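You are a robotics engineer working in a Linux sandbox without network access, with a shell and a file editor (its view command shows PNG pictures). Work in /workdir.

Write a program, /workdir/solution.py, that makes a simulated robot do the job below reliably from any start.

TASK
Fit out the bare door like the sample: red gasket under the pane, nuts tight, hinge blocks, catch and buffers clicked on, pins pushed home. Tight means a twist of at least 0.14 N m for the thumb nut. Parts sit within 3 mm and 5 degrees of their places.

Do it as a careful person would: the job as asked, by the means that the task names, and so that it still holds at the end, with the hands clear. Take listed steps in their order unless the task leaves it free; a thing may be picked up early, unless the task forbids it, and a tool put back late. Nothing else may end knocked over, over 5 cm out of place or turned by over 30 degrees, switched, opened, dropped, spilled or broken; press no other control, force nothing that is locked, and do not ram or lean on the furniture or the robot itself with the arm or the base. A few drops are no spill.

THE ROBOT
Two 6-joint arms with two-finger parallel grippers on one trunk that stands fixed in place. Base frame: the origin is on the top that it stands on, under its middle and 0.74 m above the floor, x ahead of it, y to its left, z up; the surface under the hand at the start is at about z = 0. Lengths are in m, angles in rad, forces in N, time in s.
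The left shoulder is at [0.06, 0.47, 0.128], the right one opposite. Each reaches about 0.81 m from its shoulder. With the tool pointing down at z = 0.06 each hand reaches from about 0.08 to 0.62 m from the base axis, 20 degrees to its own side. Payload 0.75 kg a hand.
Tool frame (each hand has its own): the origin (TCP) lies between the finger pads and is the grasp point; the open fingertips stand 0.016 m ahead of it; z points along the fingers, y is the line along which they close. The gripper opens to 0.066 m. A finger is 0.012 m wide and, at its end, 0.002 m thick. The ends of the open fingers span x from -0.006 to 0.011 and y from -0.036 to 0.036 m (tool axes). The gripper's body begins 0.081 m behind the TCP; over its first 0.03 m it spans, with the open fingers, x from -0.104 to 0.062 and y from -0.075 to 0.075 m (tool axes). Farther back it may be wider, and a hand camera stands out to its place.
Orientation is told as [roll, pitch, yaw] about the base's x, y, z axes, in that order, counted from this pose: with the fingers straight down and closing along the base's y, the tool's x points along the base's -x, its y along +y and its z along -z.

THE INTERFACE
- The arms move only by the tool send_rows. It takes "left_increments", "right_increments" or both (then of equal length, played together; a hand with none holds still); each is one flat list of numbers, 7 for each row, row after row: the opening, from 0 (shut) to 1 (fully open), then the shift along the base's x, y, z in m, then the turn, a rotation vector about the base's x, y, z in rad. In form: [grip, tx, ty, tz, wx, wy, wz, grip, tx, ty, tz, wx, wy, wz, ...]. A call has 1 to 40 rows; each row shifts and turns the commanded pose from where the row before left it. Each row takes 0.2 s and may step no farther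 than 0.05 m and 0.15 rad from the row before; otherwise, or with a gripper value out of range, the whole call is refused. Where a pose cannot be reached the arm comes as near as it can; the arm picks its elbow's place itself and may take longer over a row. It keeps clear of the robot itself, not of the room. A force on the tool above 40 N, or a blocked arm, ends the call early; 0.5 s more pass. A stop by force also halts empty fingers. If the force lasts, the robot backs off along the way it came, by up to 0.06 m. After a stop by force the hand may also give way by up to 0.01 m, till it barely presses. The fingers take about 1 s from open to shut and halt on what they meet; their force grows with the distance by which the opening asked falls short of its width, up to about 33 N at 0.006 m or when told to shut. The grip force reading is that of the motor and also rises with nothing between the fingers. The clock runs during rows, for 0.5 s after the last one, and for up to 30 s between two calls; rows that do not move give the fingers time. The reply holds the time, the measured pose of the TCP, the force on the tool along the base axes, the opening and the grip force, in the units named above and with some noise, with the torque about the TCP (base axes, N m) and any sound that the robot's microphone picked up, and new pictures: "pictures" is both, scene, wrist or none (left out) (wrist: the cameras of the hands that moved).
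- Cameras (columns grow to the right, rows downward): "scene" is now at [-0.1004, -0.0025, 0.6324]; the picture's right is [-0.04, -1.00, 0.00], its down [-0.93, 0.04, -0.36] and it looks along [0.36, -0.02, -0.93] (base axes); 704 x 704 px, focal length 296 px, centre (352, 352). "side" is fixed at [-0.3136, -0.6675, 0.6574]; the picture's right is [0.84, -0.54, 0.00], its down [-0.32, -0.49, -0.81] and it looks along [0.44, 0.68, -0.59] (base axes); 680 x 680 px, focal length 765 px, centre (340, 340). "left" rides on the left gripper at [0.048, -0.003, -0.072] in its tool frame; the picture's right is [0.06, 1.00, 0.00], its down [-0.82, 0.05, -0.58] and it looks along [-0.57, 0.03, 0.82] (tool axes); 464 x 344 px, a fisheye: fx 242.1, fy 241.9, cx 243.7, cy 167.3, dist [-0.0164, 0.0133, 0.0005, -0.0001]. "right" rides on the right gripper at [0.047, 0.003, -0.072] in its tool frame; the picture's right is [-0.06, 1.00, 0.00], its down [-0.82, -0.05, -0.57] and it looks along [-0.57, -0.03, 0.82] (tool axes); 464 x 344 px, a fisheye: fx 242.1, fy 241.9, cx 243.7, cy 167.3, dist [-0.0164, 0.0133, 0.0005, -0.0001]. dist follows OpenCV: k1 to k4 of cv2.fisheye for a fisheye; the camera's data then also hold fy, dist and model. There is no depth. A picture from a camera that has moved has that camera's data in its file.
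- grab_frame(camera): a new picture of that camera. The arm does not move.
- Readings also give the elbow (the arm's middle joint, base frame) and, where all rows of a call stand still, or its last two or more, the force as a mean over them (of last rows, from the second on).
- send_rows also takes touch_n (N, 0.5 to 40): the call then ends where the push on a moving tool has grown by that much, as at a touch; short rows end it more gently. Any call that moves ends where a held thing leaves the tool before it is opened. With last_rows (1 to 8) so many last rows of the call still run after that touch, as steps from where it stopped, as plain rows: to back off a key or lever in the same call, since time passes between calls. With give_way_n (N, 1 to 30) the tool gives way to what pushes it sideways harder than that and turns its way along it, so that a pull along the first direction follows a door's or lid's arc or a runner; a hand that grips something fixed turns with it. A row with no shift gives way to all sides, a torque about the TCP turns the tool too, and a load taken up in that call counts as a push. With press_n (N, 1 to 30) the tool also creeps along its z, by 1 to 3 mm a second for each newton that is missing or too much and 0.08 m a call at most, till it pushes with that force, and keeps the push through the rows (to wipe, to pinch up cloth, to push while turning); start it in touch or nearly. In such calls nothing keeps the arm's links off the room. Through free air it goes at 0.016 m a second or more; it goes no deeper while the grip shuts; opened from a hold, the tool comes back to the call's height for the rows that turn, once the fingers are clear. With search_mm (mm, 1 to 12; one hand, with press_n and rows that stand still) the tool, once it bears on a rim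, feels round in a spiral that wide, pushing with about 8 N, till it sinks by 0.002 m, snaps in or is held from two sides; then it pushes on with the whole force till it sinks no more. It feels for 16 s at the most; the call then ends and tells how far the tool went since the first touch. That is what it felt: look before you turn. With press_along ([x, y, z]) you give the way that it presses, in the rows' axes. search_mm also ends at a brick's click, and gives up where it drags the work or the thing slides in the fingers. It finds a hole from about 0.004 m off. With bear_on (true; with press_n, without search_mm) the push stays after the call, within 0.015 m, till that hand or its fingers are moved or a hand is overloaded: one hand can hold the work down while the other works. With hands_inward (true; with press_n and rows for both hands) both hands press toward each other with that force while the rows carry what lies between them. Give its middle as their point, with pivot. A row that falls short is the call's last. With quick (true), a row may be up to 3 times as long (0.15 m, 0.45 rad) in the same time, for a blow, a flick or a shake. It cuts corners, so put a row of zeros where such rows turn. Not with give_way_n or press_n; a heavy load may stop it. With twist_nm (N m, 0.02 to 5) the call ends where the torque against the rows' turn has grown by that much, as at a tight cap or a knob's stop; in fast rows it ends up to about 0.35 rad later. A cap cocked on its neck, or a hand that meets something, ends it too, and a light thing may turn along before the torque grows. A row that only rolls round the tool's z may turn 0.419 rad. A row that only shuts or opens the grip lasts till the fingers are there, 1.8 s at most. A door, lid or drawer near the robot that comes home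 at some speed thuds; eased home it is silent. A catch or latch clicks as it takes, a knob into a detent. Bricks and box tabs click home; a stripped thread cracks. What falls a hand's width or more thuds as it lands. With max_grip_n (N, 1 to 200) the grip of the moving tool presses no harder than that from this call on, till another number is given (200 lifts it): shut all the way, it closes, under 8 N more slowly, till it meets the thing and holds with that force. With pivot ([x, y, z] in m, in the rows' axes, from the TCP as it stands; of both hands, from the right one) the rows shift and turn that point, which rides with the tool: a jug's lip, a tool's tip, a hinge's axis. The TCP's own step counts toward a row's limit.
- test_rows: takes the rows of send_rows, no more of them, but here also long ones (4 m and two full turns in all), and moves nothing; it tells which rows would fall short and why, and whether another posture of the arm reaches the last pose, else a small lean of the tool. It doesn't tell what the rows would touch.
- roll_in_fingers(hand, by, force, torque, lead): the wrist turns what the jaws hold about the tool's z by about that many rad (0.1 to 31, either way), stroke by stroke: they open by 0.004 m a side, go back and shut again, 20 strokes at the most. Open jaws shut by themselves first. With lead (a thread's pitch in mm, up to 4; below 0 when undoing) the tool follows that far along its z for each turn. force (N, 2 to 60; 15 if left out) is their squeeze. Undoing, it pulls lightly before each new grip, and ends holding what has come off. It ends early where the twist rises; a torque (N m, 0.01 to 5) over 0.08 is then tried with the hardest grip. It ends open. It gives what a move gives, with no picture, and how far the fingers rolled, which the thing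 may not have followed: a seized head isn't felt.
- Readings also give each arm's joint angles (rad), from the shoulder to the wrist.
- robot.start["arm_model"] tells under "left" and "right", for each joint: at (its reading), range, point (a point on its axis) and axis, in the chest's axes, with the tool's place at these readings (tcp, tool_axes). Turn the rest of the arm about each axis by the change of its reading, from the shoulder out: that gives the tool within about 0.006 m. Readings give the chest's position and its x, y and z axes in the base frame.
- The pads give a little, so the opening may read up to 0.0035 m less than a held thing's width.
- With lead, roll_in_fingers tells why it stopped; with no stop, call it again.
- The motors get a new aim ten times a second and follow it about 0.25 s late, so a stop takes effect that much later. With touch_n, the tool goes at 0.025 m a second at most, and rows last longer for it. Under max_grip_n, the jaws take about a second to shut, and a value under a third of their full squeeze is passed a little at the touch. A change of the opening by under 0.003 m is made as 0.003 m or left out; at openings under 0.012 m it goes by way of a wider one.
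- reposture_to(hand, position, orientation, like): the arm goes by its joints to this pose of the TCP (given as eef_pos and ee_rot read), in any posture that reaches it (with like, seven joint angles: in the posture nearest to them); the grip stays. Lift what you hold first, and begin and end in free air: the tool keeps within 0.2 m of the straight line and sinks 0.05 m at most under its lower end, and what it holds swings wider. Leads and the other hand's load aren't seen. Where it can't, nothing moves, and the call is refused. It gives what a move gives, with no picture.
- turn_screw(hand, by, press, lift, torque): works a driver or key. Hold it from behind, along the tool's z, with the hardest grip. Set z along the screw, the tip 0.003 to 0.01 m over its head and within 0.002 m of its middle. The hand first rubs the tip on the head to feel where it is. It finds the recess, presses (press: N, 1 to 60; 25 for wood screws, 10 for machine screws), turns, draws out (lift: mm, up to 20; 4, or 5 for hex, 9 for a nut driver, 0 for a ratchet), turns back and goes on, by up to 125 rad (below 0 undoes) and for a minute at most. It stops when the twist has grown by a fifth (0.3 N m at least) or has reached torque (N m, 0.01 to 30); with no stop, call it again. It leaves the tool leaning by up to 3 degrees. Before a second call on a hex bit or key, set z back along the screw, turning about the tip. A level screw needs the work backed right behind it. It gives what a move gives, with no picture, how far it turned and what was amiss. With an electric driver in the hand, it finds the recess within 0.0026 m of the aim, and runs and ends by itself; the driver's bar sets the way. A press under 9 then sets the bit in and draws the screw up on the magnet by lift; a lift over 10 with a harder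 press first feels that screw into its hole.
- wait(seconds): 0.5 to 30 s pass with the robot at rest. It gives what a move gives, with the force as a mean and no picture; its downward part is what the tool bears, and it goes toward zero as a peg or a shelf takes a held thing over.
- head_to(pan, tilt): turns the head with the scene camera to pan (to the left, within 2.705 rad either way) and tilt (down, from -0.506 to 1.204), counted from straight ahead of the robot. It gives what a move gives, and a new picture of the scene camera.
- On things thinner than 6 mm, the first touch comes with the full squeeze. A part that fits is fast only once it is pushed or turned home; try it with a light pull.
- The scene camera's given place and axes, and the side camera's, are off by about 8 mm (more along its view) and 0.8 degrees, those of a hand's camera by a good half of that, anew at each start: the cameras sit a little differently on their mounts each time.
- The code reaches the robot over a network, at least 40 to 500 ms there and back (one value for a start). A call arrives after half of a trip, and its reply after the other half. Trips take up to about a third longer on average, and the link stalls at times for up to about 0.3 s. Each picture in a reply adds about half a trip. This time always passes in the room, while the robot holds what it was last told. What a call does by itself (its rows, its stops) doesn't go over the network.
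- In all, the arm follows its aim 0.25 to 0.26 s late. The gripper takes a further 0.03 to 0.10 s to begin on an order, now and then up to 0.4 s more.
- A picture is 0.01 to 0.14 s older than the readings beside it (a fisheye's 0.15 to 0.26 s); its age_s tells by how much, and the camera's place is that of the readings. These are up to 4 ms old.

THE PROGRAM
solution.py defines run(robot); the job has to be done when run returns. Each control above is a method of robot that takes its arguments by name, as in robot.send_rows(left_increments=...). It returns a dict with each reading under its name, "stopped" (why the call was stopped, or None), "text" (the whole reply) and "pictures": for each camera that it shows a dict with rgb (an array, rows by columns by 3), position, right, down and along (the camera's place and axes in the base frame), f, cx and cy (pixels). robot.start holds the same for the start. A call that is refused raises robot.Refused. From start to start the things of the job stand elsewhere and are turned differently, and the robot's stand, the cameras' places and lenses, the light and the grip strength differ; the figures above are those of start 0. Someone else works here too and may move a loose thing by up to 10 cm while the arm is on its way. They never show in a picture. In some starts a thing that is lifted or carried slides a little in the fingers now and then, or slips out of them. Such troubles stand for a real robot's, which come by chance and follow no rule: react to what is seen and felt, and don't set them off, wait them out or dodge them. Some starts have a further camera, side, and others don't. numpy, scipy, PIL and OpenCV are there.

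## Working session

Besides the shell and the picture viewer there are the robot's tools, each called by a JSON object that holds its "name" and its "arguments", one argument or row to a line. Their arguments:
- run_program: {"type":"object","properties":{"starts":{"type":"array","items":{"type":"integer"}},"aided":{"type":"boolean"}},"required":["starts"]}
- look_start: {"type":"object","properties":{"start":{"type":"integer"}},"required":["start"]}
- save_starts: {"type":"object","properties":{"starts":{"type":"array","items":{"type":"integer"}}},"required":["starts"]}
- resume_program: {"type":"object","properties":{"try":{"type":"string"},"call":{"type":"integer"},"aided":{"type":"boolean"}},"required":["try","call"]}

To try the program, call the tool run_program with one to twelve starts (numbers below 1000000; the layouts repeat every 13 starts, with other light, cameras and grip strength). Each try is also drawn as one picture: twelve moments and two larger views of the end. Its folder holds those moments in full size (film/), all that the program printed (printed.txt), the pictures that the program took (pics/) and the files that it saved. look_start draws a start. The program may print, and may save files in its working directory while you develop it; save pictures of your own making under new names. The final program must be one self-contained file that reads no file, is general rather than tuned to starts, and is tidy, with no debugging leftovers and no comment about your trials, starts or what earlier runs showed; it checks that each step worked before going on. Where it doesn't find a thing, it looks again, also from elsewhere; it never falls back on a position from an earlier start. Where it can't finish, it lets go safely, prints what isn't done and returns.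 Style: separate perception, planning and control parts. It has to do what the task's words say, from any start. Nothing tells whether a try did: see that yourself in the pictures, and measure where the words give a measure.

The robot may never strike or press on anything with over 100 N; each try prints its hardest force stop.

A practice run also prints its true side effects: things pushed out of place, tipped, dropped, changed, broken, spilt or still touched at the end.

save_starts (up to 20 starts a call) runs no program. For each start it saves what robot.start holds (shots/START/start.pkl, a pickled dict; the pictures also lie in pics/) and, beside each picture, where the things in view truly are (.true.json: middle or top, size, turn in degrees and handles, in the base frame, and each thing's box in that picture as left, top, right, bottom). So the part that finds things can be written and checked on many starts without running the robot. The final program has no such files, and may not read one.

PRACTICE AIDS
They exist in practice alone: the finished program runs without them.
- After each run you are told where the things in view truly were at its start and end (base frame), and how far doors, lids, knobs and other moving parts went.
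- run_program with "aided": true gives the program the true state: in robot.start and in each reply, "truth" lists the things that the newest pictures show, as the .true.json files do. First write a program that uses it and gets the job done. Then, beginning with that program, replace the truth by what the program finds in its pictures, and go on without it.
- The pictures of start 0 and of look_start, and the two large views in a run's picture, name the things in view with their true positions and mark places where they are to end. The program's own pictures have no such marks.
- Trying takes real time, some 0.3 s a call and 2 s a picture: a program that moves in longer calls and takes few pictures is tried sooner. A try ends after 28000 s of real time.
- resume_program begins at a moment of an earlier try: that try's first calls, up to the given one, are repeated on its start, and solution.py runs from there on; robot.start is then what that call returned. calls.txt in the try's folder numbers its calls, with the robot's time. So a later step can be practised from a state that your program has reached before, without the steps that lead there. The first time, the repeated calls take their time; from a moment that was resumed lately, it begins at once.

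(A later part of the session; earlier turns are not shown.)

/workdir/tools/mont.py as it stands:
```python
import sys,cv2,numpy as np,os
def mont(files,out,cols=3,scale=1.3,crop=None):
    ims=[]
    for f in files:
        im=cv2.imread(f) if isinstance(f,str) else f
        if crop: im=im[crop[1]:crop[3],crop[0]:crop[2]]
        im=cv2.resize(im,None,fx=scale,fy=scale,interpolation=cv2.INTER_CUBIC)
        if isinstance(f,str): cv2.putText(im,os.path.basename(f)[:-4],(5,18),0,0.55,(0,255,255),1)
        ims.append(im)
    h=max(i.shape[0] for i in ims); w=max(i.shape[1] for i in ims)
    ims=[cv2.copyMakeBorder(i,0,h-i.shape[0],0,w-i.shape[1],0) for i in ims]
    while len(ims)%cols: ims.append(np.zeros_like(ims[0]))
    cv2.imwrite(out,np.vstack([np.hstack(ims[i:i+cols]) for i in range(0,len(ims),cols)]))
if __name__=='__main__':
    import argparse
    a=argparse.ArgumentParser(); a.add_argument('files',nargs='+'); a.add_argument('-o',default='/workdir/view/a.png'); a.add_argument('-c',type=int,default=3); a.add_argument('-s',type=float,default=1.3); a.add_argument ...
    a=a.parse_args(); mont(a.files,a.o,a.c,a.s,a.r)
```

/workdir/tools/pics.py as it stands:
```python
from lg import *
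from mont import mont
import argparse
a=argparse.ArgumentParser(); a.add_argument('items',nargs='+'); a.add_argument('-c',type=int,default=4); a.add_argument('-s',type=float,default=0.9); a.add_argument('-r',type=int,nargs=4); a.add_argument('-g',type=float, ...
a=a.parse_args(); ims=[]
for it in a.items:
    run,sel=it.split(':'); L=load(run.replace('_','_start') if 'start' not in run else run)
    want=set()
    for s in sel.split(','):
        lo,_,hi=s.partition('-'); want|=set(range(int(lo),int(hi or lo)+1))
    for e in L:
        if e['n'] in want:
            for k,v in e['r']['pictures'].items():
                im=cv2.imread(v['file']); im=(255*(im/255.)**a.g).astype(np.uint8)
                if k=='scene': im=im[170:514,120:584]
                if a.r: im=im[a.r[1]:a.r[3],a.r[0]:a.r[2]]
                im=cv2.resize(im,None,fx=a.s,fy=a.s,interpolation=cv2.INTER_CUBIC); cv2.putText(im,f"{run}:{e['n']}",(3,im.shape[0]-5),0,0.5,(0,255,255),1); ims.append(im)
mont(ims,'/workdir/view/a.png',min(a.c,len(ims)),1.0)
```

```bash
cd /workdir; sed -n 300,561p src/65_fitter.py; cat src/70_job.py
```

```text
class Screwing(Handler):
    """The thumb nuts. Twists are counted beyond the drag of the wrist and of the thread."""

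    TIGHT, AMPLE = 0.14, 0.2    # N m; weak fingers slip before the twist is ample, and then try several times
    TURNS = 6                   # about as many lie between the thread's start and the glazing bar
    OPENING = 0.034

    def __init__(self, rig, lookout):
        super().__init__(rig, lookout)
        self.stroke = None      # the least and the greatest roll of the wrist
        self.turned, self.drags, self.twists, self.stiff = 0.0, [0.07], [], False

    def put(self, arm, seat):
        self.present(arm, seat, (0, 0, 0.02))
        self.stroke = first, last = plan_stroke(arm, self.stand)
        note('  stroke %.2f %.2f' % (first, last))  #DEV
        if last - first < 1.5:
            raise Trouble("there is no room to turn it")
        arm.roll_to(min(first + 2.6, last), still=1)
        arm.find_axis(first)
        pose = seat.pose(yaw_of(inverse(self.calibration.door) @ arm.pose @ arm.held))
        self.glance(arm, self.goal(arm, raised(pose, 0.02)))
        self.enter(arm, seat, pose)
        if self.short_of(arm, pose)[2] > 0.0058 and arm.force[2] < 5:
            arm.steer(arm.held[:3, 3], self.goal(arm, raised(pose, 0.004)))
        arm.ease_off()
        arm.grasp, self.turned, self.twists, self.stiff = None, 0.0, [], False

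    @property
    def tight(self):
        best = max(self.twists, default=0)
        return best > self.AMPLE or len(self.twists) >= (3 if best > 1.2 * self.TIGHT else 5)

    def finish(self, arm, seat):
        """Run the nut down its stud, stroke by stroke, and tighten it."""
        def say(text): note('  ', text, (inverse(self.calibration.door @ seat.pose()) @ arm.pose @ frame((0, 0, TIP)))[:3, 3] * 1e3 - [0, 0, arm.overhang * 1e3], 'lean', arm.pose[:2, 2] * 1e3, 'roll %.2f' % arm.roll, 'F', arm.force, 'Tz %.3f' % arm.torque[2], 'w %.1f' % (arm.width * 1e3))  #DEV
        say('rests')  #DEV
        if not self.grips(arm) and self.height(arm, seat) is None:
            raise Lost("it is not on its stud", Part(NUT, self.calibration.door @ seat.pose(), "steel"))
        first, last = self.stroke
        for _ in range(int(2 * np.pi * (self.TURNS + 2) / (last - first)) + 7):
            if self.tight:
                break
            if not self.grips(arm):
                self.grip_anew(arm, seat, first)
                say('regripped')  #DEV
            if not self.stiff:
                self.stiff = bool(arm.roll_to(last, 0.2, twist_nm=0.1)["stopped"])
                say('stopped' if self.stiff else 'turned')  #DEV
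                self.drags += [arm.torque[2]] * (not self.stiff)
            if self.stiff and arm.roll < last - 0.5:
                self.tighten(arm)
            self.turned += arm.roll - first
            self.let_go(arm, seat)
        else:
            raise Trouble("it does not get tight")
        height = self.height(arm, seat)
        note('  SEATED turns %.2f' % (self.turned / 2 / np.pi), 'twists', np.array(self.twists) * 1e3)  #DEV
        if self.turned < 2 * np.pi * (self.TURNS - 0.7) and (height is None or height > 0.0025):
            self.twists = []
            raise Trouble("it jams before it is down")
        if max(self.twists) < self.TIGHT:
            print(f"The {seat} slips in the fingers at {max(self.twists):.2f} N m.")

    @staticmethod
    def grips(arm):
        return arm.opening == 0 and arm.width > 0.6 * NUT.size[0]

    def height(self, arm, seat):
        """Look from above how high the nut stands over the glazing bar. None if it is not on its stud."""
        arm.opening = self.OPENING
        view = self.look_over(arm, seat)
        for again in (False, True):
            if again:
                view = self.lookout.look_at_door(arm, hover(arm.pose @ flat(0.015, 0), 0.11))
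            pose = raised(self.calibration.door @ seat.pose(), 0.002)
            fit = fit_pose(view, NUT, pose, [3e-4, 3e-4, 0.004, 0.005, 0.005, 0], (8, 4, 2))
            note('  nut height', fs(fit), fit.values * 1e3 + [0, 0, 2, 0, 0, 0] if fit else '')  #DEV
            if fit and fit.share > 0.5:
                return 0.002 + fit.values[2]
        return None

    def tips_over_bar(self, arm, seat, height, point):
        """The upright pose that has a point of the tool on the stud's axis, at a height over the glazing bar."""
        place = apply(self.calibration.door, seat.place) + UP * (height + arm.overhang)
        return hand_pose(*place, yaw_of(arm.pose @ FINGERS_DOWN)) @ frame(-point)

    def let_go(self, arm, seat):
        """Open the fingers and lift them well off the glazing bar; first off the nut if they have slipped from it."""
        arm.ease_off()
        if not self.grips(arm):
            arm.move(raised(arm.pose, 0.02), step=0.008)
        arm.grip(self.OPENING)
        rise = arm.miss(self.tips_over_bar(arm, seat, 0.011, TIP * UP))[2]
        if rise > 0.003:
            arm.steer(TIP * UP, raised(arm.pose, rise))

    def grip_anew(self, arm, seat, roll):
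        """Roll back, and shut the fingers round the nut again, wherever the door has crept.

        To spin it, it is taken on the wrist's axis; to tighten it, deep in the middle of the pads."""
        self.calibration.doubt(self.calibration.DOOR, 0.001, 0.01)
        if not self.lookout.see_door(arm, arm.view(arm.roll_to(roll, still=2, pictures="wrist"))):
            self.look_over(arm, seat)
        point, height = (FINGERTIPS, 0.005) if self.stiff else (TIP * UP, 0.0065)
        goal = self.tips_over_bar(arm, seat, height, point)
        miss = arm.miss(goal, point)
        lean = miss[3:5] - arm.fine_turns(miss[:3], miss[5], point)[1]
        if length(lean) > 0.03 or length(miss[:2]) > 0.006 or miss[2] < -0.02:
            arm.move(raised(arm.pose, max(0.018 + miss[2], 0)), step=0.008)
            arm.aim(goal, point, 0.018 * UP)
            arm.steer(point, raised(goal, 0.016))
        for _ in range(4):
            miss = arm.miss(goal, point)
            note('    centre', miss * 1e3)  #DEV
            if length(miss[:2]) < 0.0009 and abs(miss[2]) < 0.0025:
                break
            arm.steer(point, raised(goal, -miss[2] * (abs(miss[2]) < 0.0025)))
        arm.grip(0)
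        if not self.grips(arm):
            raise Trouble("the fingers miss it")

    def tighten(self, arm):
        """Turn on in small steps, until the twist is ample or the fingers have slipped over one of the nut's edges."""
        felt, twist = [], 0.0
        while len(felt) < 17 and twist < self.AMPLE and arm.roll < 2.95 and self.grips(arm):
            arm.roll_to(arm.roll + 0.04, still=1)
            felt.append(arm.torque[2] - np.median(self.drags))
            twist = max(twist, np.sum(felt[-3:]) / 3)
        note('   felt', np.round(np.array(felt) * 1e2).astype(int), 'twist %.3f' % twist, 'drag %.3f' % np.median(self.drags), 'w %.1f' % (arm.width * 1e3))  #DEV
        if twist > 0.09:
            self.twists.append(twist)
        elif self.grips(arm) and not self.twists:
            self.stiff = False


class Pinning(Handler):
    """The hinge pins. The other hand holds the loose door down while a pin is pushed."""

    def __init__(self, rig, lookout):
        super().__init__(rig, lookout)
        self.shortfall = 0.0    # how far the pin has still to go
        self.trials = cycle(self.TRIALS[2:])

    @staticmethod
    def bears(arm):
        return arm.pose[2, 3] < 0.07 and arm.force[2] > 10

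    def hold_door(self, arm, seat):
        """Press the door down by its other hinge block, unless the hand does so already."""
        for force in (18, 15, 12):
            if self.bears(arm):
                break
            door = self.calibration.door
            plan = plan_hold(arm, self.stand, door, seat)
            if not plan:
                break
            arm.opening = 0
            self.lookout.see_door(arm, arm.look(*plan[1], raised(plan[0], 0.02)))
            goal = raised(self.calibration.door @ inverse(door) @ plan[0], arm.overhang)
            arm.move(raised(goal, 0.005), step=0.008)
            arm.press(force, rows=12, bear_on=True)
            note('  helper miss', arm.miss(goal) * 1e3, 'F', arm.force, 'joints', arm.joints)  #DEV
        if not self.bears(arm):
            raise Trouble("no hand can hold the door down")

    def free_door(self, arm):
        """Lift the hand off the door. If the door comes along, the fingers have snagged and are stood upright first."""
        if self.bears(arm):
            arm.press(1)
            resting = arm.pose
            arm.move(raised(resting @ frame((0, 0, -0.02)), 0.01), step=0.012, still=2)
            note('  lifted F', arm.force)  #DEV
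            if arm.force[2] < -6:
                arm.move(resting, step=0.012)
                self.rig.other(arm).park()
                upright = hand_pose(*apply(resting, FINGERTIPS), yaw_of(resting @ FINGERS_DOWN)) @ frame(-FINGERTIPS)
                arm.move(raised(upright, 0.006), raised(upright, 0.025), step=0.012)
        arm.park()

    def shove(self, arm, along, forces, distance):
        """Push along a line with one force after the other, until the hand has gone the distance or is barred."""
        start, back, steered = arm.pose, arm.STILL, arm.STILL
        for number, force in enumerate(forces):
            arm.press(force, along, 10, back)
            steered, miss = steered + back, arm.miss(start, FINGERTIPS)
            gone = -miss[:3] @ along
            back = np.r_[miss[:3] + gone * along, 0, 0, miss[5]]
            note('  shove', force, 'gone %.1f' % (1e3 * gone), miss[:3] * -1e3, 'F', arm.force, 'helper', self.rig.other(arm).force, 'turn', miss[3:] * -1e3)  #DEV
            if gone > distance or (number and gone < 0.0015):
                break
        arm.press(1, along, aside=-steered)

    def put(self, arm, seat):
        """Find the hole with the pin's tip, and push the pin in as far as the fingers let it."""
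        pose = self.present(arm, seat, (-seat.entry - 0.006, 0, 0))
        for trial in ((0, 0), next(self.trials), next(self.trials)):
            self.hold_door(self.rig.other(arm), seat)
            self.glance(arm, arm.pose)
            tip, along = apply(arm.held, (PIN_TIP, 0, PIN.size[2] / 2)), (self.calibration.door @ pose)[:3, 0]
            rim = self.goal(arm, pose @ frame((-seat.entry, *trial)))
            arm.aim(rim, tip, -0.004 * along)
            for depth in (-0.002, -0.001, 0.004):
                arm.steer(tip, frame(depth * along) @ rim)
                note('  pin at', depth * 1e3, -arm.miss(rim, tip) @ np.kron(np.eye(2), (self.calibration.door @ pose)[:3, :3]) * 1e3, 'F', arm.force)  #DEV
            self.shove(arm, along, (7, 9, 11, 13, 14, 15), 0.017 + arm.miss(rim, tip)[:3] @ along)
            self.calibration.doubt(self.calibration.DOOR, 0.003, 0.02)
            seen = self.glance(arm, arm.pose)
            self.shortfall = -self.short_of(arm, pose)[0]
            note('  pin short', self.short_of(arm, pose) * 1e3, seen)  #DEV
            if self.shortfall < seat.entry - (0.009 if seen else 0.016):
                self.release(arm)
                return
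            arm.move(self.goal(arm, pose @ flat(-seat.entry - 0.007, 0)), step=0.004)
        self.free_door(self.rig.other(arm))     # the pin may have turned in the fingers, so it is taken anew
        raise Lost("it does not go in", self.pass_on(arm, arm))

    def finish(self, arm, seat):
        """Push the pin home, harder each time, until it is seen to be there."""
        for forces in ((9, 13), (12, 15), (15, 18)):
            self.push(arm, seat, forces)
            self.shortfall = self.measure(arm, seat)
            if self.shortfall < 0.002:
                return
        raise Trouble("it does not go home")

    def push(self, arm, seat, forces):
        """Push the pin from behind its head with shut fingers. The hand stays low, under the other one."""
        def behind():
            pose = self.calibration.door @ seat.pose() @ flat(-0.036 - self.shortfall, 0, arm.overhang)
            return pose @ Grasp(PIN).tool

        helper, along = self.rig.other(arm), (self.calibration.door @ seat.pose())[:3, 0]
        arm.move(raised(arm.pose, 0.018), step=0.009)
        arm.opening = 0
        arm.move(*[hover(behind())] * (not self.bears(helper)), raised(behind(), 0.018), step=0.02)
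        self.hold_door(helper, seat)
        arm.aim(behind(), FINGERTIPS, 0.005 * UP)
        arm.steer(FINGERTIPS, behind())
        note('  behind', arm.miss(behind()) * 1e3, 'F', arm.force)  #DEV
        self.shove(arm, along, forces, self.shortfall + 0.01)
        back = frame(-0.005 * along) @ arm.pose
        arm.move(back, raised(back, 0.02), step=0.008)
        self.free_door(helper)

    def measure(self, arm, seat):
        """How far the pin has still to go."""
        self.look_over(arm, seat)
        arm.opening = FULL_OPENING
        for again in (False, True):
            if again:
                self.lookout.find_door(arm)
            plan = plan_pin_view(arm, self.stand, self.calibration.door, seat)
            if not plan:
                raise Trouble("it cannot be looked at")
            view = self.lookout.look_at_door(arm, *plan[1], plan[0])
            shortfall = pin_shortfall(view, self.calibration.door @ seat.pose())
            note('  SEATED shortfall %.1f' % (shortfall * 1e3 if shortfall is not None else np.nan))  #DEV
            if shortfall is not None:
                return shortfall
        raise Lost("it is not in its block", Part(PIN, self.calibration.door @ seat.pose(), "steel"))


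# ======================================================================================================
# The job
# ======================================================================================================

class Job:
    """Goes through the seats in their order, and tries again where a step fails."""

    TRIES = 14
    SKILLS = {GASKET: Laying, PANE: Laying, BAR: Laying, NUT: Screwing,
              BLOCK: Clicking, CATCH: Clicking, BUFFER: Clicking, PIN: Pinning}

    def __init__(self, rig):
        self.rig, self.calibration = rig, rig.calibration
        self.lookout = Lookout(rig)
        self.handler = None
        self.wanted = None  # the loose part that is to be taken next, about where it lies
        self.misses = []    # the poses at which parts were looked for in vain

    def nearest_arm(self, place):
        return min(self.rig.arms, key=lambda arm: length(place[:2] - arm.chain.shoulder[:2]))

    def holder(self):
        return next((arm for arm in self.rig.arms if arm.grasp), None)

    def effort(self, arm, part):
        return min(awkwardness(arm, self.handler.stand, part.pose @ grasp.tool) for grasp in grasps_of(part.kind))

    def taker(self, part, seat):
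        """The arm that is to take a part: the nearer one, unless only the other one gets at it."""
        arm = self.nearest_arm(part.pose[:3, 3])
        if part.kind in (GASKET, PANE) and self.handler.origin:     # it may have to go back there
            arm = self.nearest_arm(self.handler.origin.pose[:3, 3])
        elif part.ground == "green":
            arm = self.fitter(seat)
        other = self.rig.other(arm)
        return other if np.isinf(self.effort(arm, part)) and np.isfinite(self.effort(other, part)) else arm

    def fitter(self, seat):
        """The arm that suits a seat best: the nearer one or, for a pin, the one toward which it is pushed."""
        return self.nearest_arm(apply(self.calibration.door @ seat.pose(), (0.4 * (seat.kind is PIN), 0, 0)))

    def choose(self, seat):
        """The loose part for a seat that is easiest to get at."""
        def missed(part):
            return sum(length((part.pose - pose)[:2, 3]) < 0.03 for pose in self.misses)

        for again in (False, True):
            if again:
                self.lookout.survey()
            parts = [part for part in self.lookout.bench.parts if part.kind is seat.kind and missed(part) < 2]
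            if parts:
                return min(parts, key=lambda part: self.effort(self.taker(part, seat), part) + 5 * missed(part))
        return self.lookout.search(seat.kind)

    def fetch(self, seat):
        """Get a part into a hand that can bring it to the seat. Gives that arm."""
        arm = self.holder()
        if not arm:
            self.wanted = self.wanted or self.choose(seat)
            arm = self.taker(self.wanted, seat)
        for _ in range(4):
            if not arm.grasp:
                self.handler.take(arm, self.wanted)
            self.wanted, fitter = None, self.fitter(seat)
            if (arm.grasp.final and (arm is fitter or seat.kind is not PIN)
                    and plan_seating(arm, self.handler.stand, self.calibration.door, seat, arm.held)):
                return arm
            if seat.kind in (GASKET, PANE):
                self.wanted = self.handler.put_back(arm)
                arm = self.taker(self.wanted, seat)
            else:
                self.wanted, arm = self.handler.pass_on(arm, fitter), fitter
        raise Trouble("no hand can bring it there")

    def regroup(self):
        """After a failed step: free and lift the hands, and see what they still hold."""
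        for arm in sorted(self.rig.arms, key=lambda arm: -arm.pose[2, 2]):   # a leaning hand may be in the other's way
            if not arm.grasp and arm.opening == 0 and arm.width > 0.003:
                arm.grip(arm.width + 0.01)
            if not arm.grasp and arm.pose[2, 3] < CARRY_Z:
                arm.move(arm.lifted(0.11), step=0.015)
        arm = self.holder()
        if arm:
            self.wanted = None
            self.handler.check_hold(arm, arm.look(arm.lifted(0.1), step=0.015))

    def fit(self, seat):
        self.handler, arm = self.SKILLS[seat.kind](self.rig, self.lookout), None
        self.wanted, self.misses = None, []
        for attempt in range(self.TRIES):
            try:
                if attempt:
                    self.regroup()
                if not arm:
                    if self.holder() and attempt % 3 == 2:
                        self.wanted = self.handler.put_back(self.holder())
                    holder = self.fetch(seat)
                    self.handler.put(holder, seat)
                    arm = holder
                self.handler.finish(arm, seat)
                self.rig.done.append(seat)
                return
            except Trouble as trouble:
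                note('TROUBLE', trouble)  #DEV
                print(f"The {seat}: {trouble}.")
                if isinstance(trouble, Lost):
                    self.misses += [self.wanted.pose] if self.wanted and not trouble.part else []
                    arm, self.wanted = None, trouble.part
                    if not trouble.part:
                        self.lookout.bench.parts = []
        raise Trouble(f"the {seat} could not be fitted")

    def work(self):
        try:
            for seat in SEATS:
                if seat not in self.rig.done:  #DEV
                    self.fit(seat)  #DEV
                continue  #DEV
                self.fit(seat)
        finally:
            if self.holder():
                self.handler.put_back(self.holder())


def run(robot):
    rig = Rig(robot)
    robot.rig = rig  #DEV
    for step in (lambda: Job(rig).work(), *(arm.park for arm in rig.arms)):
        try:
            step()
        except Trouble as trouble:
            print(f"Stopped: {trouble}.")
    missing = [str(seat) for seat in SEATS if seat not in rig.done]
    print("Not done: " + "; ".join(missing) if missing else "The door is fitted out.")
```

```bash
cd /workdir; cat src/10_base.py | sed -n 1,226p
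```

```text
"""Fit out the bare housing door like the sample.

Perception  finds the door and the parts in pictures, and learns from the door's rim and from the
            fingers where each hand and its camera truly are.
Planning    chooses the hand, its turn and a free spot to pass a part over.
Control     moves the soft arms to true poses, and picks, places, screws and pushes.

Poses are 4 x 4 matrices. The door's frame has x along the door, y toward its hinges and z up from the bench.
"""
from copy import copy
from dataclasses import dataclass, replace
from itertools import cycle, product

import cv2
import numpy as np
from scipy.spatial.transform import Rotation

cv2.setNumThreads(1)

SIDES = ("left", "right")
UP = np.array([0.0, 0.0, 1.0])


class Trouble(Exception):
    """A step did not work out."""


# ======================================================================================================
# Geometry
# ======================================================================================================

def turn_matrix(vector):
    return cv2.Rodrigues(np.asarray(vector, float))[0]


def turn_vector(matrix):
    return Rotation.from_matrix(matrix).as_rotvec()


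def frame(place=(0, 0, 0), turn=(0, 0, 0)):
    """A pose from a place and either a rotation vector or a rotation matrix."""
    pose = np.eye(4)
    pose[:3, :3] = turn if np.ndim(turn) == 2 else turn_matrix(turn)
    pose[:3, 3] = place
    return pose


def flat(x, y, z=0.0, yaw=0.0):
    return frame((x, y, z), (0, 0, yaw))


def inverse(pose):
    return frame(-pose[:3, :3].T @ pose[:3, 3], pose[:3, :3].T)


def apply(pose, points):
    return np.asarray(points) @ pose[:3, :3].T + pose[:3, 3]


def raised(pose, height):
    return frame((0, 0, height)) @ pose


def nudged(pose, twist):
    """The pose shifted and turned about its own origin, along the outer axes."""
    return frame(pose[:3, 3] + twist[:3], turn_matrix(twist[3:]) @ pose[:3, :3])


def gap(start, goal):
    """The twist that nudges start to goal."""
    return np.r_[goal[:3, 3] - start[:3, 3], turn_vector(goal[:3, :3] @ start[:3, :3].T)]


def yaw_of(pose):
    return np.arctan2(pose[1, 0], pose[0, 0])


def wrap(angle, period=2 * np.pi):
    return (angle + period / 2) % period - period / 2


def length(vector):
    return np.linalg.norm(vector, axis=-1)


def unit(vectors):
    return vectors / (length(vectors)[..., None] + 1e-12)


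def slopes(function, at, step=1e-6):
    """A function's value and its Jacobian."""
    value = function(at)
    return value, np.stack([(function(at + step * e) - value) / step for e in np.eye(len(at))], 1)


FINGERS_DOWN = frame(turn=np.diag([-1.0, 1.0, -1.0]))


def hand_pose(x, y, z, yaw):
    """Fingers straight down; the camera looks along the heading yaw."""
    return flat(x, y, z, yaw) @ FINGERS_DOWN


class Chain:
    """The joints of one arm, as its motors read them."""

    MOVING = [0, 1, 3, 4, 5, 6]

    def __init__(self, start, side):
        model, chest = start["arm_model"][side], np.array(start["chest position"])
        self.zero = np.array(model["at"])[self.MOVING]
        self.limits = np.array(model["range"])[self.MOVING].T + [[0.03], [-0.03]]
        self.points = np.array(model["point"])[self.MOVING] + chest
        self.axes = unit(np.array(model["axis"])[self.MOVING])
        axes = Rotation.from_matrix(np.array(model["tool_axes"]).T).as_matrix()
        self.tool = frame(np.array(model["tcp"]) + chest, axes)
        self.shoulder = self.points[1]
        self.foot = flat(*self.shoulder[:2])

    def walk(self, joints):
        """The tool's pose and its Jacobian."""
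        turn, shift, points, axes = np.eye(3), np.zeros(3), [], []
        for point, axis, angle in zip(self.points, self.axes, joints - self.zero):
            points.append(turn @ point + shift)
            axes.append(turn @ axis)
            turn = turn @ turn_matrix(axis * angle)
            shift = points[-1] - turn @ point
        pose = frame(shift, turn) @ self.tool
        return pose, np.vstack([np.cross(axes, pose[:3, 3] - np.array(points)).T, np.array(axes).T])

    def pose(self, joints):
        return self.walk(joints)[0]

    def solve(self, goal, joints):
        """The joints, near the given ones, that bring the tool to the goal or close to it."""
        joints = np.array(joints, float)
        for _ in range(40):
            pose, jacobian = self.walk(joints)
            error = gap(pose, goal)
            if np.abs(error).max() < 1e-6:
                break
            step = np.linalg.solve(jacobian.T @ jacobian + 1e-6 * np.eye(6), jacobian.T @ error)
            joints += step / max(1.0, np.abs(step).max() / 0.4)
            joints[2] = max(joints[2], 0.3)
        return joints


# ======================================================================================================
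# What the things look like
# ======================================================================================================

MAT_COLOUR = np.array([0.655, 1, 0.83])
DOOR_HALF = np.array([0.125, 0.07])
WINDOW_HALF = np.array([0.05, 0.02])
FLOOR_Z, RIM_Z, STUD_Z = 0.002, 0.0145, 0.032
TIP = 0.016                 # the fingertips stand this far ahead of the TCP
FULL_OPENING = 0.066

# Straight edges of a finger's outline in the tool frame, y from its inner face: tip, back and ridge.
FINGER_EDGES = 1e-3 * np.array([[[6.0, -0.3, 19.6], [-3.0, 0.13, 13.3]],
                                [[-3.0, 0.33, 11.4], [-21.6, 5.52, -38.9]],
                                [[8.7, 2.97, 13.2], [15.9, 18.9, -23.2]]])


@dataclass(frozen=True)
class Kind:
    """A kind of part. Its frame lies in the middle of its foot, with x along its length."""
    name: str
    paint: str
    size: tuple
    tips: float             # how far above its foot the fingertips stand when they hold it
    rest: float = 0.0       # the height of its foot on its wooden rack, if it has one
    round: bool = False
    layers: tuple = ((1, 0), (1, 1))    # the scale and the relative height of the sections that show

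    @property
    def bodies(self):
        """The corners of the convex bodies that make up its outline."""
        half, height = np.array(self.size[:2]) / 2, self.size[2]
        angles = np.linspace(0, 2 * np.pi, 32, endpoint=False)
        circle = np.c_[np.cos(angles), np.sin(angles)]
        if self is PIN:
            return [np.vstack([np.c_[np.full(32, x), circle * radius + [0, half[1]]] for x in ends])
                    for radius, ends in ((half[1], (PIN_BEVEL - PIN_HEAD / 2, PIN_HEAD / 2)),
                                         (PIN_SHAFT / 2, (PIN_HEAD / 2, PIN_TIP - PIN_BEVEL)))]
        ring = (circle if self.round else np.array([[1, 1], [-1, 1], [-1, -1], [1, -1]])) * half
        return [np.vstack([np.c_[ring * scale, np.full(len(ring), share * height)] for scale, share in self.layers])]

    def lying_on(self, ground):
        """Its height and tilt on a ground of this paint."""
        if ground == "wood":
            return frame((0, 0, self.rest))
        return frame((0, 0, GROUNDS[ground]), (0, PIN_DROOP * (self is PIN), 0))


GROUNDS = {"mat": 0.0, "steel": FLOOR_Z, "green": 0.012}    # heights of the bench, the door's floor and its pane
PIN_HEAD, PIN_TIP = 0.012, 0.044    # a pin's frame lies under the middle of its head, x toward its tip
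PIN_DROOP = 0.08                    # the tilt of a pin that lies on a flat ground
PIN_BEVEL = 0.001                   # so much of each of its ends does not show as chrome
PIN_SHAFT, GASKET_WALL = 0.0054, 0.006

GASKET = Kind("gasket", "red", (0.116, 0.052, 0.004), 0.0003, rest=0.016)
PANE = Kind("pane", "green", (0.116, 0.052, 0.006), 0.002, rest=0.016)
BAR = Kind("glazing bar", "blue", (0.104, 0.020, 0.008), 0.002)
NUT = Kind("thumb nut", "brass", (0.020, 0.020, 0.014), 0.004, round=True, layers=((1, 0.95), (1, 1)))
BLOCK = Kind("hinge block", "black", (0.024, 0.018, 0.033), 0.016)
CATCH = Kind("catch", "white", (0.036, 0.014, 0.018), 0.006)
BUFFER = Kind("buffer", "black", (0.015, 0.015, 0.018), 0.007, round=True, layers=((1, 0), (1, 0.8), (0.8, 1)))
PIN = Kind("hinge pin", "chrome", (0.050, 0.012, 0.012), 0.001, rest=0.014)
KINDS = (GASKET, PANE, BAR, NUT, BLOCK, CATCH, BUFFER, PIN)
SHEETS = (GASKET, PANE, BAR)
FOOT = Kind("foot of an arm", "black", (0.216, 0.216, 0.012), 0, round=True)    # it hides what gets under it


@dataclass(eq=False)
class Part:
    """A loose part, and the paint of the ground that it lies on."""
    kind: Kind
    pose: np.ndarray
    ground: str
    propped: bool = False   # it rests on other things, at the height and tilt of its pose

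    @property
    def astray(self):
        """Whether it lies on or among other things, so that its height is in doubt."""
        return self.propped or self.ground == "steel"
```

```bash
cd /workdir; cat src/60_skills.py; cat /tmp/rd.py; cat exp/r1.py exp/resume.py exp/j3.py
```

```text
# ======================================================================================================
# Control: looking about
# ======================================================================================================

class Lookout:
    """Takes the cameras to where they see the door and the parts."""

    # Places (ahead, to the arm's side, up) and turns from which a hand learns where it truly is.
    TOUR = ((0, 0.05, 0.10, -1.4), (-0.02, 0.03, 0.11, -2.8), (0, 0.07, 0.08, 1.3), (0.03, 0.09, 0.07, 0),
            (-0.02, 0.04, 0.07, -0.7))
    # Places on each side of the bench over which a lost part is looked for.
    SWEEP = ((0.06, 0.1), (0.02, 0.26), (0.18, 0.22), (0.32, 0.2), (0.26, 0.38))

    def __init__(self, rig):
        self.rig, self.calibration = rig, rig.calibration
        for arm in rig.arms:
            arm.park()
        picture = self.scene()
        self.door_from_scene(View(picture))
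        for arm in rig.arms:
            self.tour(arm)
        self.bench = Bench(picture, self.calibration.door, [arm.chain.foot for arm in rig.arms])

    def scene(self):
        return self.rig.robot.grab_frame(camera="scene")["pictures"]["scene"]

    def door_from_scene(self, view):
        door, score = search_door(view, (0.2, 0), (0.2, 0.25), np.radians(np.arange(-180, 0, 3)))
        note('scene door', score, door[:2, 3] * 1e3, np.degrees(yaw_of(door)))  #DEV
        self.calibration.assume(self.calibration.DOOR, door, 0.01, 0.06)

    def over_door(self, arm, ahead, aside, height, yaw):
        side, shoulder = np.sign(arm.chain.shoulder[1]), arm.chain.shoulder[:2]
        offset = self.calibration.door[:2, 3] + [ahead, side * aside] - shoulder
        return hand_pose(*(shoulder + unit(offset) * min(length(offset), 0.53)), height, side * yaw)

    def tour(self, arm):
        view = arm.look(self.over_door(arm, 0, 0.04, 0.15, 0))
        self.calibration.learn_fingers(view, arm.side, arm.width)
        view.pose = self.calibration.camera(arm.side, arm.joints)
        if not self.search_door(arm, view):
            self.find_door(arm)
        for place in self.TOUR:
            goal = self.over_door(arm, *place)
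            if arm.can_follow([goal], arm.opening):
                self.see_door(arm, arm.look(goal), (16, 8, 4, 3))
        self.feel_floor(arm)
        arm.park()

    def feel_floor(self, arm):
        """Touch the door's floor, to learn how far the fingertips truly reach."""
        def goal():
            spot = min(apply(self.calibration.door, [(u, 0.02, FLOOR_Z) for u in (-0.08, 0.08)]),
                       key=lambda place: length(place - arm.chain.shoulder))
            return hand_pose(*spot, arm.heading(spot)) @ frame(-FINGERTIPS)

        arm.opening = 0.04
        if arm.can_follow([hover(goal()), goal()], 0) and self.see_door(arm, arm.look(hover(goal()), raised(goal(), 0.03))):
            arm.grip(0)
            if arm.touch(raised(goal(), 0.002)):
                arm.overhang = -arm.miss(goal())[2]
            note('OVERHANG', arm.side, '%.1f' % (arm.overhang * 1e3))  #DEV
            arm.move(raised(goal(), 0.025), step=0.01)

    def see_door(self, arm, view, reaches=(8, 4, 3)):
        """Sharpen the door's pose from a hand's picture. False if the door is not where it was."""
        before = inverse(self.calibration.door) @ arm.pose  #DEV
        open_view = view.without(arm.grasp.kind, arm.pose @ arm.held) if arm.grasp else view
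        fit = self.calibration.learn_door(open_view, arm.side, arm.joints, reaches)
        note('  door', 'ok' if fit else 'REJECTED', fs(self.calibration.last), gap(before, inverse(self.calibration.door) @ arm.pose) * 1e3)  #DEV
        view.pose = self.calibration.camera(arm.side, arm.joints)
        return fit is not None

    def look_at_door(self, arm, *goals, **options):
        """Move, and take a picture by which the door, that may have been pushed a little, is placed anew."""
        view = arm.look(*goals, **options)
        self.calibration.doubt(self.calibration.DOOR, 0.002, 0.015)
        if self.see_door(arm, view, (16, 8, 4, 3)):
            return view
        self.calibration.doubt(self.calibration.DOOR, 0.01, 0.06)
        if self.search_door(arm, view):
            return view
        self.find_door(arm)
        view = arm.look(hover(goals[-1], 0.11), goals[-1])
        self.see_door(arm, view)
        return view

    def search_door(self, arm, view):
        door = self.calibration.door
        seen, score = search_door(view, door[:2, 3], (0.06, 0.06), yaw_of(door) + np.radians(np.arange(-16, 17, 2)))
        note('  search door %.2f' % score, gap(door, seen) * 1e3)  #DEV
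        if score < 0.15:
            return False
        self.calibration.learn_roughly(arm.side, arm.joints, seen)
        view.pose = self.calibration.camera(arm.side, arm.joints)
        return self.see_door(arm, view, (16, 8, 4, 3))

    def find_door(self, arm):
        """Look for the door anew from above; if need be, with the head's camera first."""
        self.rig.other(arm).park()
        for attempt, yaw in enumerate((0, -0.8, 0.5)):
            if attempt:
                arm.park()
                self.door_from_scene(View(self.scene()))
            self.calibration.doubt(self.calibration.DOOR, 0.02, 0.12)
            if self.search_door(arm, arm.look(arm.lifted(0.1), self.over_door(arm, 0, 0.04, 0.15, yaw))):
                return
        raise Trouble("the door is not to be found")

    def survey(self):
        for arm in self.rig.arms:
            arm.park()
        self.bench.update(self.scene(), self.calibration.door)

    def locate(self, arm, view, part):
        """The part where a hand's picture truly shows it near its supposed pose, or None."""
        kind, calibration = part.kind, self.calibration
        if kind in SHEETS:
            part = with_true_tilt(view, part)
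            if not part:
                return None
        calibration.assume(calibration.PART, part.pose, 0.004, 1e-4 if kind.round else 0.1)
        lie = inverse(calibration.place(calibration.PART)) @ part.pose
        fit = calibration.learn_part(view, arm.side, arm.joints, kind, lie)
        pose = calibration.place(calibration.PART) @ lie
        note('  locate', kind.name, part.ground + ' PROPPED' * part.propped, fs(fit), gap(part.pose, pose) * 1e3)  #DEV
        view.pose = calibration.camera(arm.side, arm.joints)
        return replace(part, pose=pose) if fit and fit.share > 0.5 else None

    def spot(self, arm, view, kind, near):
        """The loose part of a kind that a hand's picture shows closest to a place, or None."""
        door = self.calibration.door
        grounds = ("mat", "steel", "green") if on_door(door, near, 0.1) else ("mat",)
        parts = spot_parts(view, kind, near[:2], (0.12, 0.12), grounds)
        if kind in SHEETS:
            parts += spot_leaning(view, kind, near[:2], (0.12, 0.12), door)
        for part in sorted(parts, key=lambda part: (part.propped, length((part.pose[:3, 3] - near)[:2]))):
            place = part.pose[:3, 3]
            seated = any(seat.kind.paint == kind.paint and length((apply(door, seat.place) - place)[:2]) < 0.018
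                         for seat in self.rig.done)
            if not seated and on_door(door, place) == (part.ground in ("steel", "green")):
                part = self.locate(arm, view, part)
                if part:
                    return part
        return None

    def recognise(self, arm, view, part):
        """The part as a hand's picture shows it, where it is thought to lie or near by; or None."""
        if part.propped or part.ground == "green":
            return self.locate(arm, view, part) or self.spot(arm, view, part.kind, part.pose[:3, 3])
        return self.spot(arm, view, part.kind, part.pose[:3, 3]) or self.locate(arm, view, part)

    def look_for(self, arm, kind, place):
        """Look down on a place from higher up. Gives the picture and the part in it, or None for either."""
        arm.opening = FULL_OPENING
        route = plan_view(arm, self.bench.stand, place)
        view = route and arm.look(*route)
        return view, view and self.spot(arm, view, kind, place)

    def search(self, kind):
        """Go over the door and the bench with the hands' cameras until a loose part of a kind shows."""
        door = self.calibration.door
        ends = sorted(apply(door, [(u, 0, 0) for u in (-0.07, 0.07)]), key=lambda place: place[1])
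        for arm, end in zip(self.rig.arms, ends):
            self.rig.other(arm).park()
            side = np.sign(arm.chain.shoulder[1])
            for place in [end] + [np.array([x, side * y, 0]) for x, y in self.SWEEP]:
                part = self.look_for(arm, kind, place)[1]
                if part:
                    return part
        raise Trouble(f"no loose {kind.name} is to be found")
import sys; sys.path.insert(0,'/workdir/tools')
from lg import *
run,side,a,b=sys.argv[1].replace('_','_start'),sys.argv[2],int(sys.argv[3]),int(sys.argv[4])
L=load(run); st=start_of(L)
for k in range(a,b+1):
    r=L[k]['r']
    if side+'_eef_pos' not in r: continue
    C=calib_at(L,k,st); T=C.tool(side,joints_of(C.chains[side],r,side))
    kw=L[k]['kw']; n=len(kw.get(side+'_increments',[]))//7
    print(k,n,'tips',apply(T,FINGERTIPS)*1e3,'read',np.array(r[side+'_eef_pos'])*1e3,'z-axis',T[:2,2]*1e3,'yaw %.0f'%np.degrees(yaw_of(T@FINGERS_DOWN)),'F',np.array(r[side+'_contact_force']),'w %.1f'%(1e3*r[side+'_grip_width']),str(r['stopped'])[:30])
@guarded
def run(robot):
    job = resumed(robot, '026_start109', 208, (0, 1, 2, 3, 4))
    job.lookout.bench.parts = [Part(NUT, flat(0.036, -0.044), "mat")]
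    Job.TRIES = 4
    Screwing.finish = lambda *a: None
    job.fit(SEATS[5])
def resumed(robot, run, call, done):
    """A Job as it stood after this call of an earlier try."""
    global SPY
    import glob
    L = []; f = open(f'/workdir/runs/{run}/log.pkl', 'rb')
    while True:
        try: L.append(pickle.load(f))
        except Exception: break
    files = sorted(glob.glob(f'/workdir/runs/{run}/pics/*.png'), key=lambda p: int(os.path.basename(p).split('_')[0]))
    by, cnt = {}, {}
    for p in files: by.setdefault(os.path.basename(p)[:-4].split('_')[1], []).append(p)
    scenes = []
    for e in L:
        for k, v in e['r']['pictures'].items():
            i = cnt.get(k, 0); cnt[k] = i + 1
            if e['n'] == 0 or (k == 'scene' and not scenes):
                v['rgb'] = cv2.imread(by[k][i])[..., ::-1]
                if e['n']: scenes.append(v)
    now = robot.start
    SPY = Spy(robot); SPY.start = L[0]['r']
    rig = Rig(SPY); SPY.rig = rig
    pre = L[call + 1]['pre']; c = rig.calibration
    last = next(e['r'] for e in L[call::-1] if 'left_eef_pos' in e['r'])
    notes = open(f'/workdir/runs/{run}/notes.txt').read()
    kinds = {k.name: k for k in KINDS}
    for arm in rig.arms:
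        arm.joints = None; arm.read(now if 'left_eef_pos' in now else last); arm.slack = pre['slack'][arm.side]
        arm.overhang = float(re.search(r'OVERHANG %s (\S+)' % arm.side, notes).group(1)) / 1e3
        arm.axis = arm.chain.pose(arm.joints + arm.slack + arm.SAG)[:3, 2]
        arm.opening = FULL_OPENING * next(e['kw'][arm.side + '_increments'][-7] for e in L[call::-1] if e['name'] == 'send_rows' and arm.side + '_increments' in e['kw'])
        if pre['held'][arm.side]:
            arm.grasp, arm.held = Grasp(kinds[pre['held'][arm.side][0]]), pre['held'][arm.side][1]
    c.state, c.covariance, c.window_open = pre['state'].copy(), pre['cov'].copy(), pre['window']
    rig.done = [SEATS[i] for i in done]
    first = next(e['pre'] for e in L if e.get('tag', '').startswith('take'))
    lookout = Lookout.__new__(Lookout); lookout.rig, lookout.calibration = rig, c
    lookout.bench = Bench(scenes[0], flat(*first['state'][38:40], 0, first['state'][40]), [arm.chain.foot for arm in rig.arms])
    job = Job.__new__(Job); job.rig, job.calibration, job.lookout = rig, c, lookout
    job.handler, job.wanted, job.misses = None, None, []
    return job


def guarded(body):
    def run(robot):
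        try:
            body(robot)
        except Exception:
            note(traceback.format_exc())
        note('END')
    return run
real_run = run


def run(robot):
    global SPY
    SPY = Spy(robot)
    try:
        real_run(SPY)
        SPY.grab_frame(camera="scene")
    except Exception:
        note(traceback.format_exc())
    note('END')
```

```bash
cd /workdir; ./py /tmp/rd.py 027_109 right 631 636; ./py /tmp/rd.py 027_109 right 99 106;  grep -n "thumb nut\|grasp\|gripped\|>" runs/026_start109/notes.txt | sed -n 1,80p | cut -c1-200 | tail -50
```

```text
111:[125 240s]   gripped w 18.5 miss [ -0.4   0.6   0.5   2.9  -0.2 -10.2] F [ 1.2  1.6  5.3]
113:[127 242s] PLACE right thumb nut at (36, 31) mm on the door
132:[148 281s]    regripped [ 0.3  0.3  7.5] lean [ 3.1 -8.0] roll -2.84 F [ 1.6  4.0 -0.4] Tz 0.140 w 18.5
137:[155 297s]    regripped [ 0.4 -0.2  4.6] lean [ -2.6 -12.5] roll -2.85 F [-1.4 -4.4  0.8] Tz 0.000 w 18.5
144:[165 320s]    regripped [-0.3  0.2  7.8] lean [ 4.7 -8.6] roll -2.84 F [ 1.0  1.2 -0.2] Tz 0.120 w 18.8
149:[172 337s]    regripped [ 0.0  0.2  4.3] lean [ -0.6 -11.3] roll -2.85 F [-2.4 -4.3  0.2] Tz -0.040 w 18.8
154:[179 357s]    regripped [-0.4  0.3  4.6] lean [ 2.7 -8.0] roll -2.85 F [ 0.2 -2.8  2.0] Tz 0.030 w 18.8
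161:[189 378s]    regripped [ 0.5 -0.1  7.7] lean [-0.8 -9.7] roll -2.84 F [ 1.0  2.5 -0.7] Tz 0.010 w 18.8
162:[190 385s]   > send_rows STOP:stopped in row 20 (right hand): the torque grew by the amount asked; the commanded pose is now the measured one stopped in row 20 (right hand): the torque grew by the
168:[202 400s] TAKE right thumb nut [  28.0 -112.5    0.0]
169:[204 404s]   locate thumb nut mat sur 0 share 1.00 9/9 3/3 3/3 9/9 8/8 8/8 8/8 [-0.4  0.1  0.0  0.0  0.0 -0.0]
170:[205 404s]   grasp turn 0 lean 0.0 at 0 0 crowd 0.00 1
171:[206 407s]   locate thumb nut mat NONE [ 0.0  0.0  0.0  0.0  0.0  0.0]
172:[208 409s]   locate thumb nut mat sur 0 share 0.85 4/7 2/2 5/5 8/8 8/8 7/10 [ 0.1  1.3  0.0  0.0  0.0 -0.0]
173:[225 409s]   grasp turn 90 lean -0.6 at 0 0 crowd 0.00 1
174:[226 419s]   > send_rows STOP:stopped in row 25 (right hand): the arm was blocked (arm near the robot's body); the commanded pose is now the measured one stopped in row 25 (right hand): the arm wa
176:[228 421s] TAKE right thumb nut [  28.0 -112.5    0.0]
177:[231 424s]   locate thumb nut mat sur 0 share 0.96 0/1 7/7 1/1 9/9 6/6 [-1.3  1.1  0.0  0.0  0.0  0.0]
178:[252 424s]   grasp turn 90 lean -0.6 at 0 0 crowd 0.00 1
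179:[253 433s]   > send_rows STOP:stopped in row 12 (right hand): the arm was blocked (arm near the robot's body); the commanded pose is now the measured one stopped in row 12 (right hand): the arm wa
181:[255 435s] TAKE right thumb nut [  28.0 -112.5    0.0]
182:[258 438s]   locate thumb nut mat sur 0 share 1.00 7/7 1/1 9/9 6/6 [-1.1  0.9  0.0  0.0  0.0  0.0]
183:[283 438s]   grasp turn 90 lean -0.6 at 0 0 crowd 0.00 1
184:[284 448s]   > send_rows STOP:stopped in row 12 (right hand): the arm was blocked (arm near the robot's body); the commanded pose is now the measured one stopped in row 12 (right hand): the arm wa
186:[286 450s] TAKE right thumb nut [  28.0 -112.5    0.0]
187:[289 453s]   locate thumb nut mat sur 0 share 0.96 5/5 6/6 9/9 7/8 [-0.7  0.8  0.0  0.0  0.0  0.0]
188:[312 453s]   grasp turn 90 lean -0.6 at 0 0 crowd 0.00 1
189:[313 462s]   > send_rows STOP:stopped in row 12 (right hand): the arm was blocked (arm near the robot's body); the commanded pose is now the measured one stopped in row 12 (right hand): the arm wa
191:[315 464s] TAKE right thumb nut [  28.0 -112.5    0.0]
192:[318 468s]   locate thumb nut mat sur 0 share 0.96 0/1 5/5 3/3 7/7 8/8 [-1.2  0.6  0.0  0.0  0.0  0.0]
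193:[351 468s]   grasp turn 90 lean -0.6 at 0 0 crowd 0.00 1
194:[352 479s]   > send_rows STOP:stopped in row 12 (right hand): the arm was blocked (arm near the robot's body); the commanded pose is now the measured one stopped in row 12 (right hand): the arm wa
196:[354 481s] TAKE right thumb nut [  28.0 -112.5    0.0]
197:[357 485s]   locate thumb nut mat sur 0 share 0.96 2/3 6/6 2/2 7/7 9/9 [-0.8  0.7  0.0  0.0  0.0  0.0]
198:[380 485s]   grasp turn 90 lean -0.6 at 0 0 crowd 0.00 1
199:[381 494s]   > send_rows STOP:stopped in row 12 (right hand): the arm was blocked (arm near the robot's body); the commanded pose is now the measured one stopped in row 12 (right hand): the arm wa
201:[383 496s] TAKE right thumb nut [  28.0 -112.5    0.0]
202:[386 499s]   locate thumb nut mat sur 0 share 1.00 1/1 7/7 1/1 9/9 8/8 [-1.1  1.1  0.0  0.0  0.0  0.0]
203:[409 499s]   grasp turn 90 lean -0.6 at 0 0 crowd 0.00 1
204:[410 508s]   locate thumb nut mat sur 0 share 0.87 6/6 5/5 1/1 5/5 10/10 7/12 [-0.3 -0.6  0.0  0.0  0.0  0.0]
206:[413 513s]   gripped w 18.2 miss [ 1.2 -0.1 -0.3  0.6 -4.9  3.7] F [ 0.4 -0.4  5.1]
207:[414 514s]   > send_rows  right hand out of reach, approached as far as the arm can: row 1 (row 1: the arm would meet the robot's body; short by 0.028 m and 0.035 rad)
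209:[416 515s]   > send_rows  right hand out of reach, approached as far as the arm can: row 1 (row 1: the arm would meet the robot's body; short by 0.013 m and 0.017 rad)
211:[418 516s]   > send_rows  right hand out of reach, approached as far as the arm can: row 1 (row 1: the arm would meet the robot's body; short by 0.01 m and 0.0 rad)
213:[420 517s]   > send_rows  right hand out of reach, approached as far as the arm can: row 1 (row 1: the arm would meet the robot's body; short by 0.01 m and 0.0 rad)
215:[422 518s]   > send_rows  right hand out of reach, approached as far as the arm can: row 1 (row 1: the arm would meet the robot's body; short by 0.01 m and 0.0 rad)
217:[424 520s]   > send_rows  right hand out of reach, approached as far as the arm can: row 1 (row 1: the arm would meet the robot's body; short by 0.01 m and 0.0 rad)
219:[426 521s]   > send_rows  right hand out of reach, approached as far as the arm can: row 1 (row 1: the arm would meet the robot's body; short by 0.01 m and 0.0 rad)
221:[428 522s]   > send_rows  right hand out of reach, approached as far as the arm can: row 1 (row 1: the arm would meet the robot's body; short by 0.01 m and 0.0 rad)
223:[434 525s]   > send_rows  right hand out of reach, approached as far as the arm can: row 1 (row 1: the arm would meet the robot's body; short by 0.007 m and 0.0 rad)Traceback (most recent call last):
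  File "/tmp/rd.py", line 8, in <module>
    C=calib_at(L,k,st); T=C.tool(side,joints_of(C.chains[side],r,side))
  File "/workdir/tools/lg.py", line 25, in calib_at
    C=Calibration(st or start_of(L)); p=L[min(i+1,len(L)-1)]['pre']; C.state=p['state'].copy(); C.covariance=p['cov'].copy(); C.window_open=p['window']; return C
  File "/workdir/tools/core.py", line 536, in __init__
    self.mounts = {side: inverse(read_pose(start, side)) @ View(start["pictures"][side]).pose for side in SIDES}
                                                                ~~~~~~~~~~~~~~~~~^^^^^^
KeyError: 'left'
Traceback (most recent call last):
  File "/tmp/rd.py", line 8, in <module>
    C=calib_at(L,k,st); T=C.tool(side,joints_of(C.chains[side],r,side))
  File "/workdir/tools/lg.py", line 25, in calib_at
    C=Calibration(st or start_of(L)); p=L[min(i+1,len(L)-1)]['pre']; C.state=p['state'].copy(); C.covariance=p['cov'].copy(); C.window_open=p['window']; return C
  File "/workdir/tools/core.py", line 536, in __init__
    self.mounts = {side: inverse(read_pose(start, side)) @ View(start["pictures"][side]).pose for side in SIDES}
                                                                ~~~~~~~~~~~~~~~~~^^^^^^
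KeyError: 'left'
```

```bash
cd /workdir; ./py tools/pics.py 027_109:100,273,632 -s 0.95 -c 3
```

```text
(no output)
```

```bash
cd /workdir; cat tools/lg.py; sed -i "s/L=load(run); st=start_of(L)/L=load(run); st=start_of(load(sys.argv[5].replace('_','_start'))) if len(sys.argv)>5 else start_of(L)/" /tmp/rd.py; ./py /tmp/rd.py 027_109 right 631 636 026_109; ./py /tmp/rd.py 027_109 right 99 106 026_109
```

```text
import sys,pickle,glob,os; sys.path.insert(0,'/workdir/tools')
from core import *
np.set_printoptions(precision=1,suppress=True,linewidth=220,floatmode='fixed',sign=' ')
def load(run):
    L=[]; f=open(f'/workdir/runs/{run}/log.pkl','rb')
    while True:
        try: L.append(pickle.load(f))
        except (EOFError,pickle.UnpicklingError): break
    files=sorted(glob.glob(f'/workdir/runs/{run}/pics/*.png'),key=lambda p:int(os.path.basename(p).split('_')[0]))
    by={}
    for p in files: by.setdefault(os.path.basename(p)[:-4].split('_')[1],[]).append(p)
    cnt={}
    for e in L:
        for k,v in e['r']['pictures'].items():
            i=cnt.get(k,0); cnt[k]=i+1
            v['file']=by[k][i] if i<len(by.get(k,[])) else None
    return L
def pic(e,cam):
    v=dict(e['r']['pictures'][cam]); v['rgb']=cv2.imread(v['file'])[...,::-1]; return v
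def start_of(L):
    r=dict(L[0]['r']); r['pictures']={k:pic(L[0],k) for k in r['pictures']}; return r
def joints_of(ch,r,h): return ch.solve(read_pose(r,h),np.array(r[h+'_joint angles'])[Chain.MOVING])
def calib_at(L,i,st=None):
    """calibration as it was before call i+1 (after learning from picture i)"""
    C=Calibration(st or start_of(L)); p=L[min(i+1,len(L)-1)]['pre']; C.state=p['state'].copy(); C.covariance=p['cov'].copy(); C.window_open=p['window']; return C
632 13 tips [ 54.5 -56.3  28.3] read [ 55.0 -59.4  43.4] z-axis [-370.4  364.5] yaw 135 F [-1.6 -3.9  1.2] w 33.6 None
633 4 tips [ 45.0 -44.4  10.6] read [ 45.2 -47.7  25.7] z-axis [-368.9  372.4] yaw 135 F [ 0.4 -4.6  1.6] w 33.6 None
634 3 tips [ 44.9 -44.2  10.7] read [ 45.1 -47.5  25.8] z-axis [-370.6  371.9] yaw 135 F [-0.8 -4.3  1.9] w 33.6 None
635 3 tips [ 44.8 -43.7   9.7] read [ 45.0 -47.0  24.8] z-axis [-370.6  371.9] yaw 135 F [-0.7 -3.7  1.9] w 33.6 None
100 22 tips [ 50.1 -50.6  33.1] read [ 54.7 -57.0  44.2] z-axis [-389.1  341.5] yaw -41 F [-1.0 -5.7  0.1] w 33.6 None
101 4 tips [ 47.6 -44.7  28.7] read [ 52.1 -51.4  39.6] z-axis [-388.2  358.7] yaw -41 F [ 0.3 -1.6  0.9] w 33.6 None
102 3 tips [ 47.6 -44.7  28.7] read [ 52.1 -51.4  39.6] z-axis [-388.2  358.7] yaw -41 F [-1.2 -1.5  2.2] w 33.6 None
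103 3 tips [ 47.6 -44.6  28.7] read [ 52.1 -51.3  39.6] z-axis [-388.2  358.7] yaw -41 F [ 0.2 -1.7  1.3] w 33.6 None
104 5 tips [ 47.5 -44.6  28.6] read [ 52.0 -51.3  39.5] z-axis [-388.2  358.7] yaw -41 F [-0.2 -2.1  0.9] w 33.6 None
105 5 tips [ 47.4 -44.5  28.6] read [ 51.9 -51.2  39.5] z-axis [-388.2  358.7] yaw -41 F [ 0.0 -1.9  1.1] w 33.6 NoneTraceback (most recent call last):
  File "/tmp/rd.py", line 6, in <module>
    r=L[k]['r']
      ~^^^
IndexError: list index out of range
```

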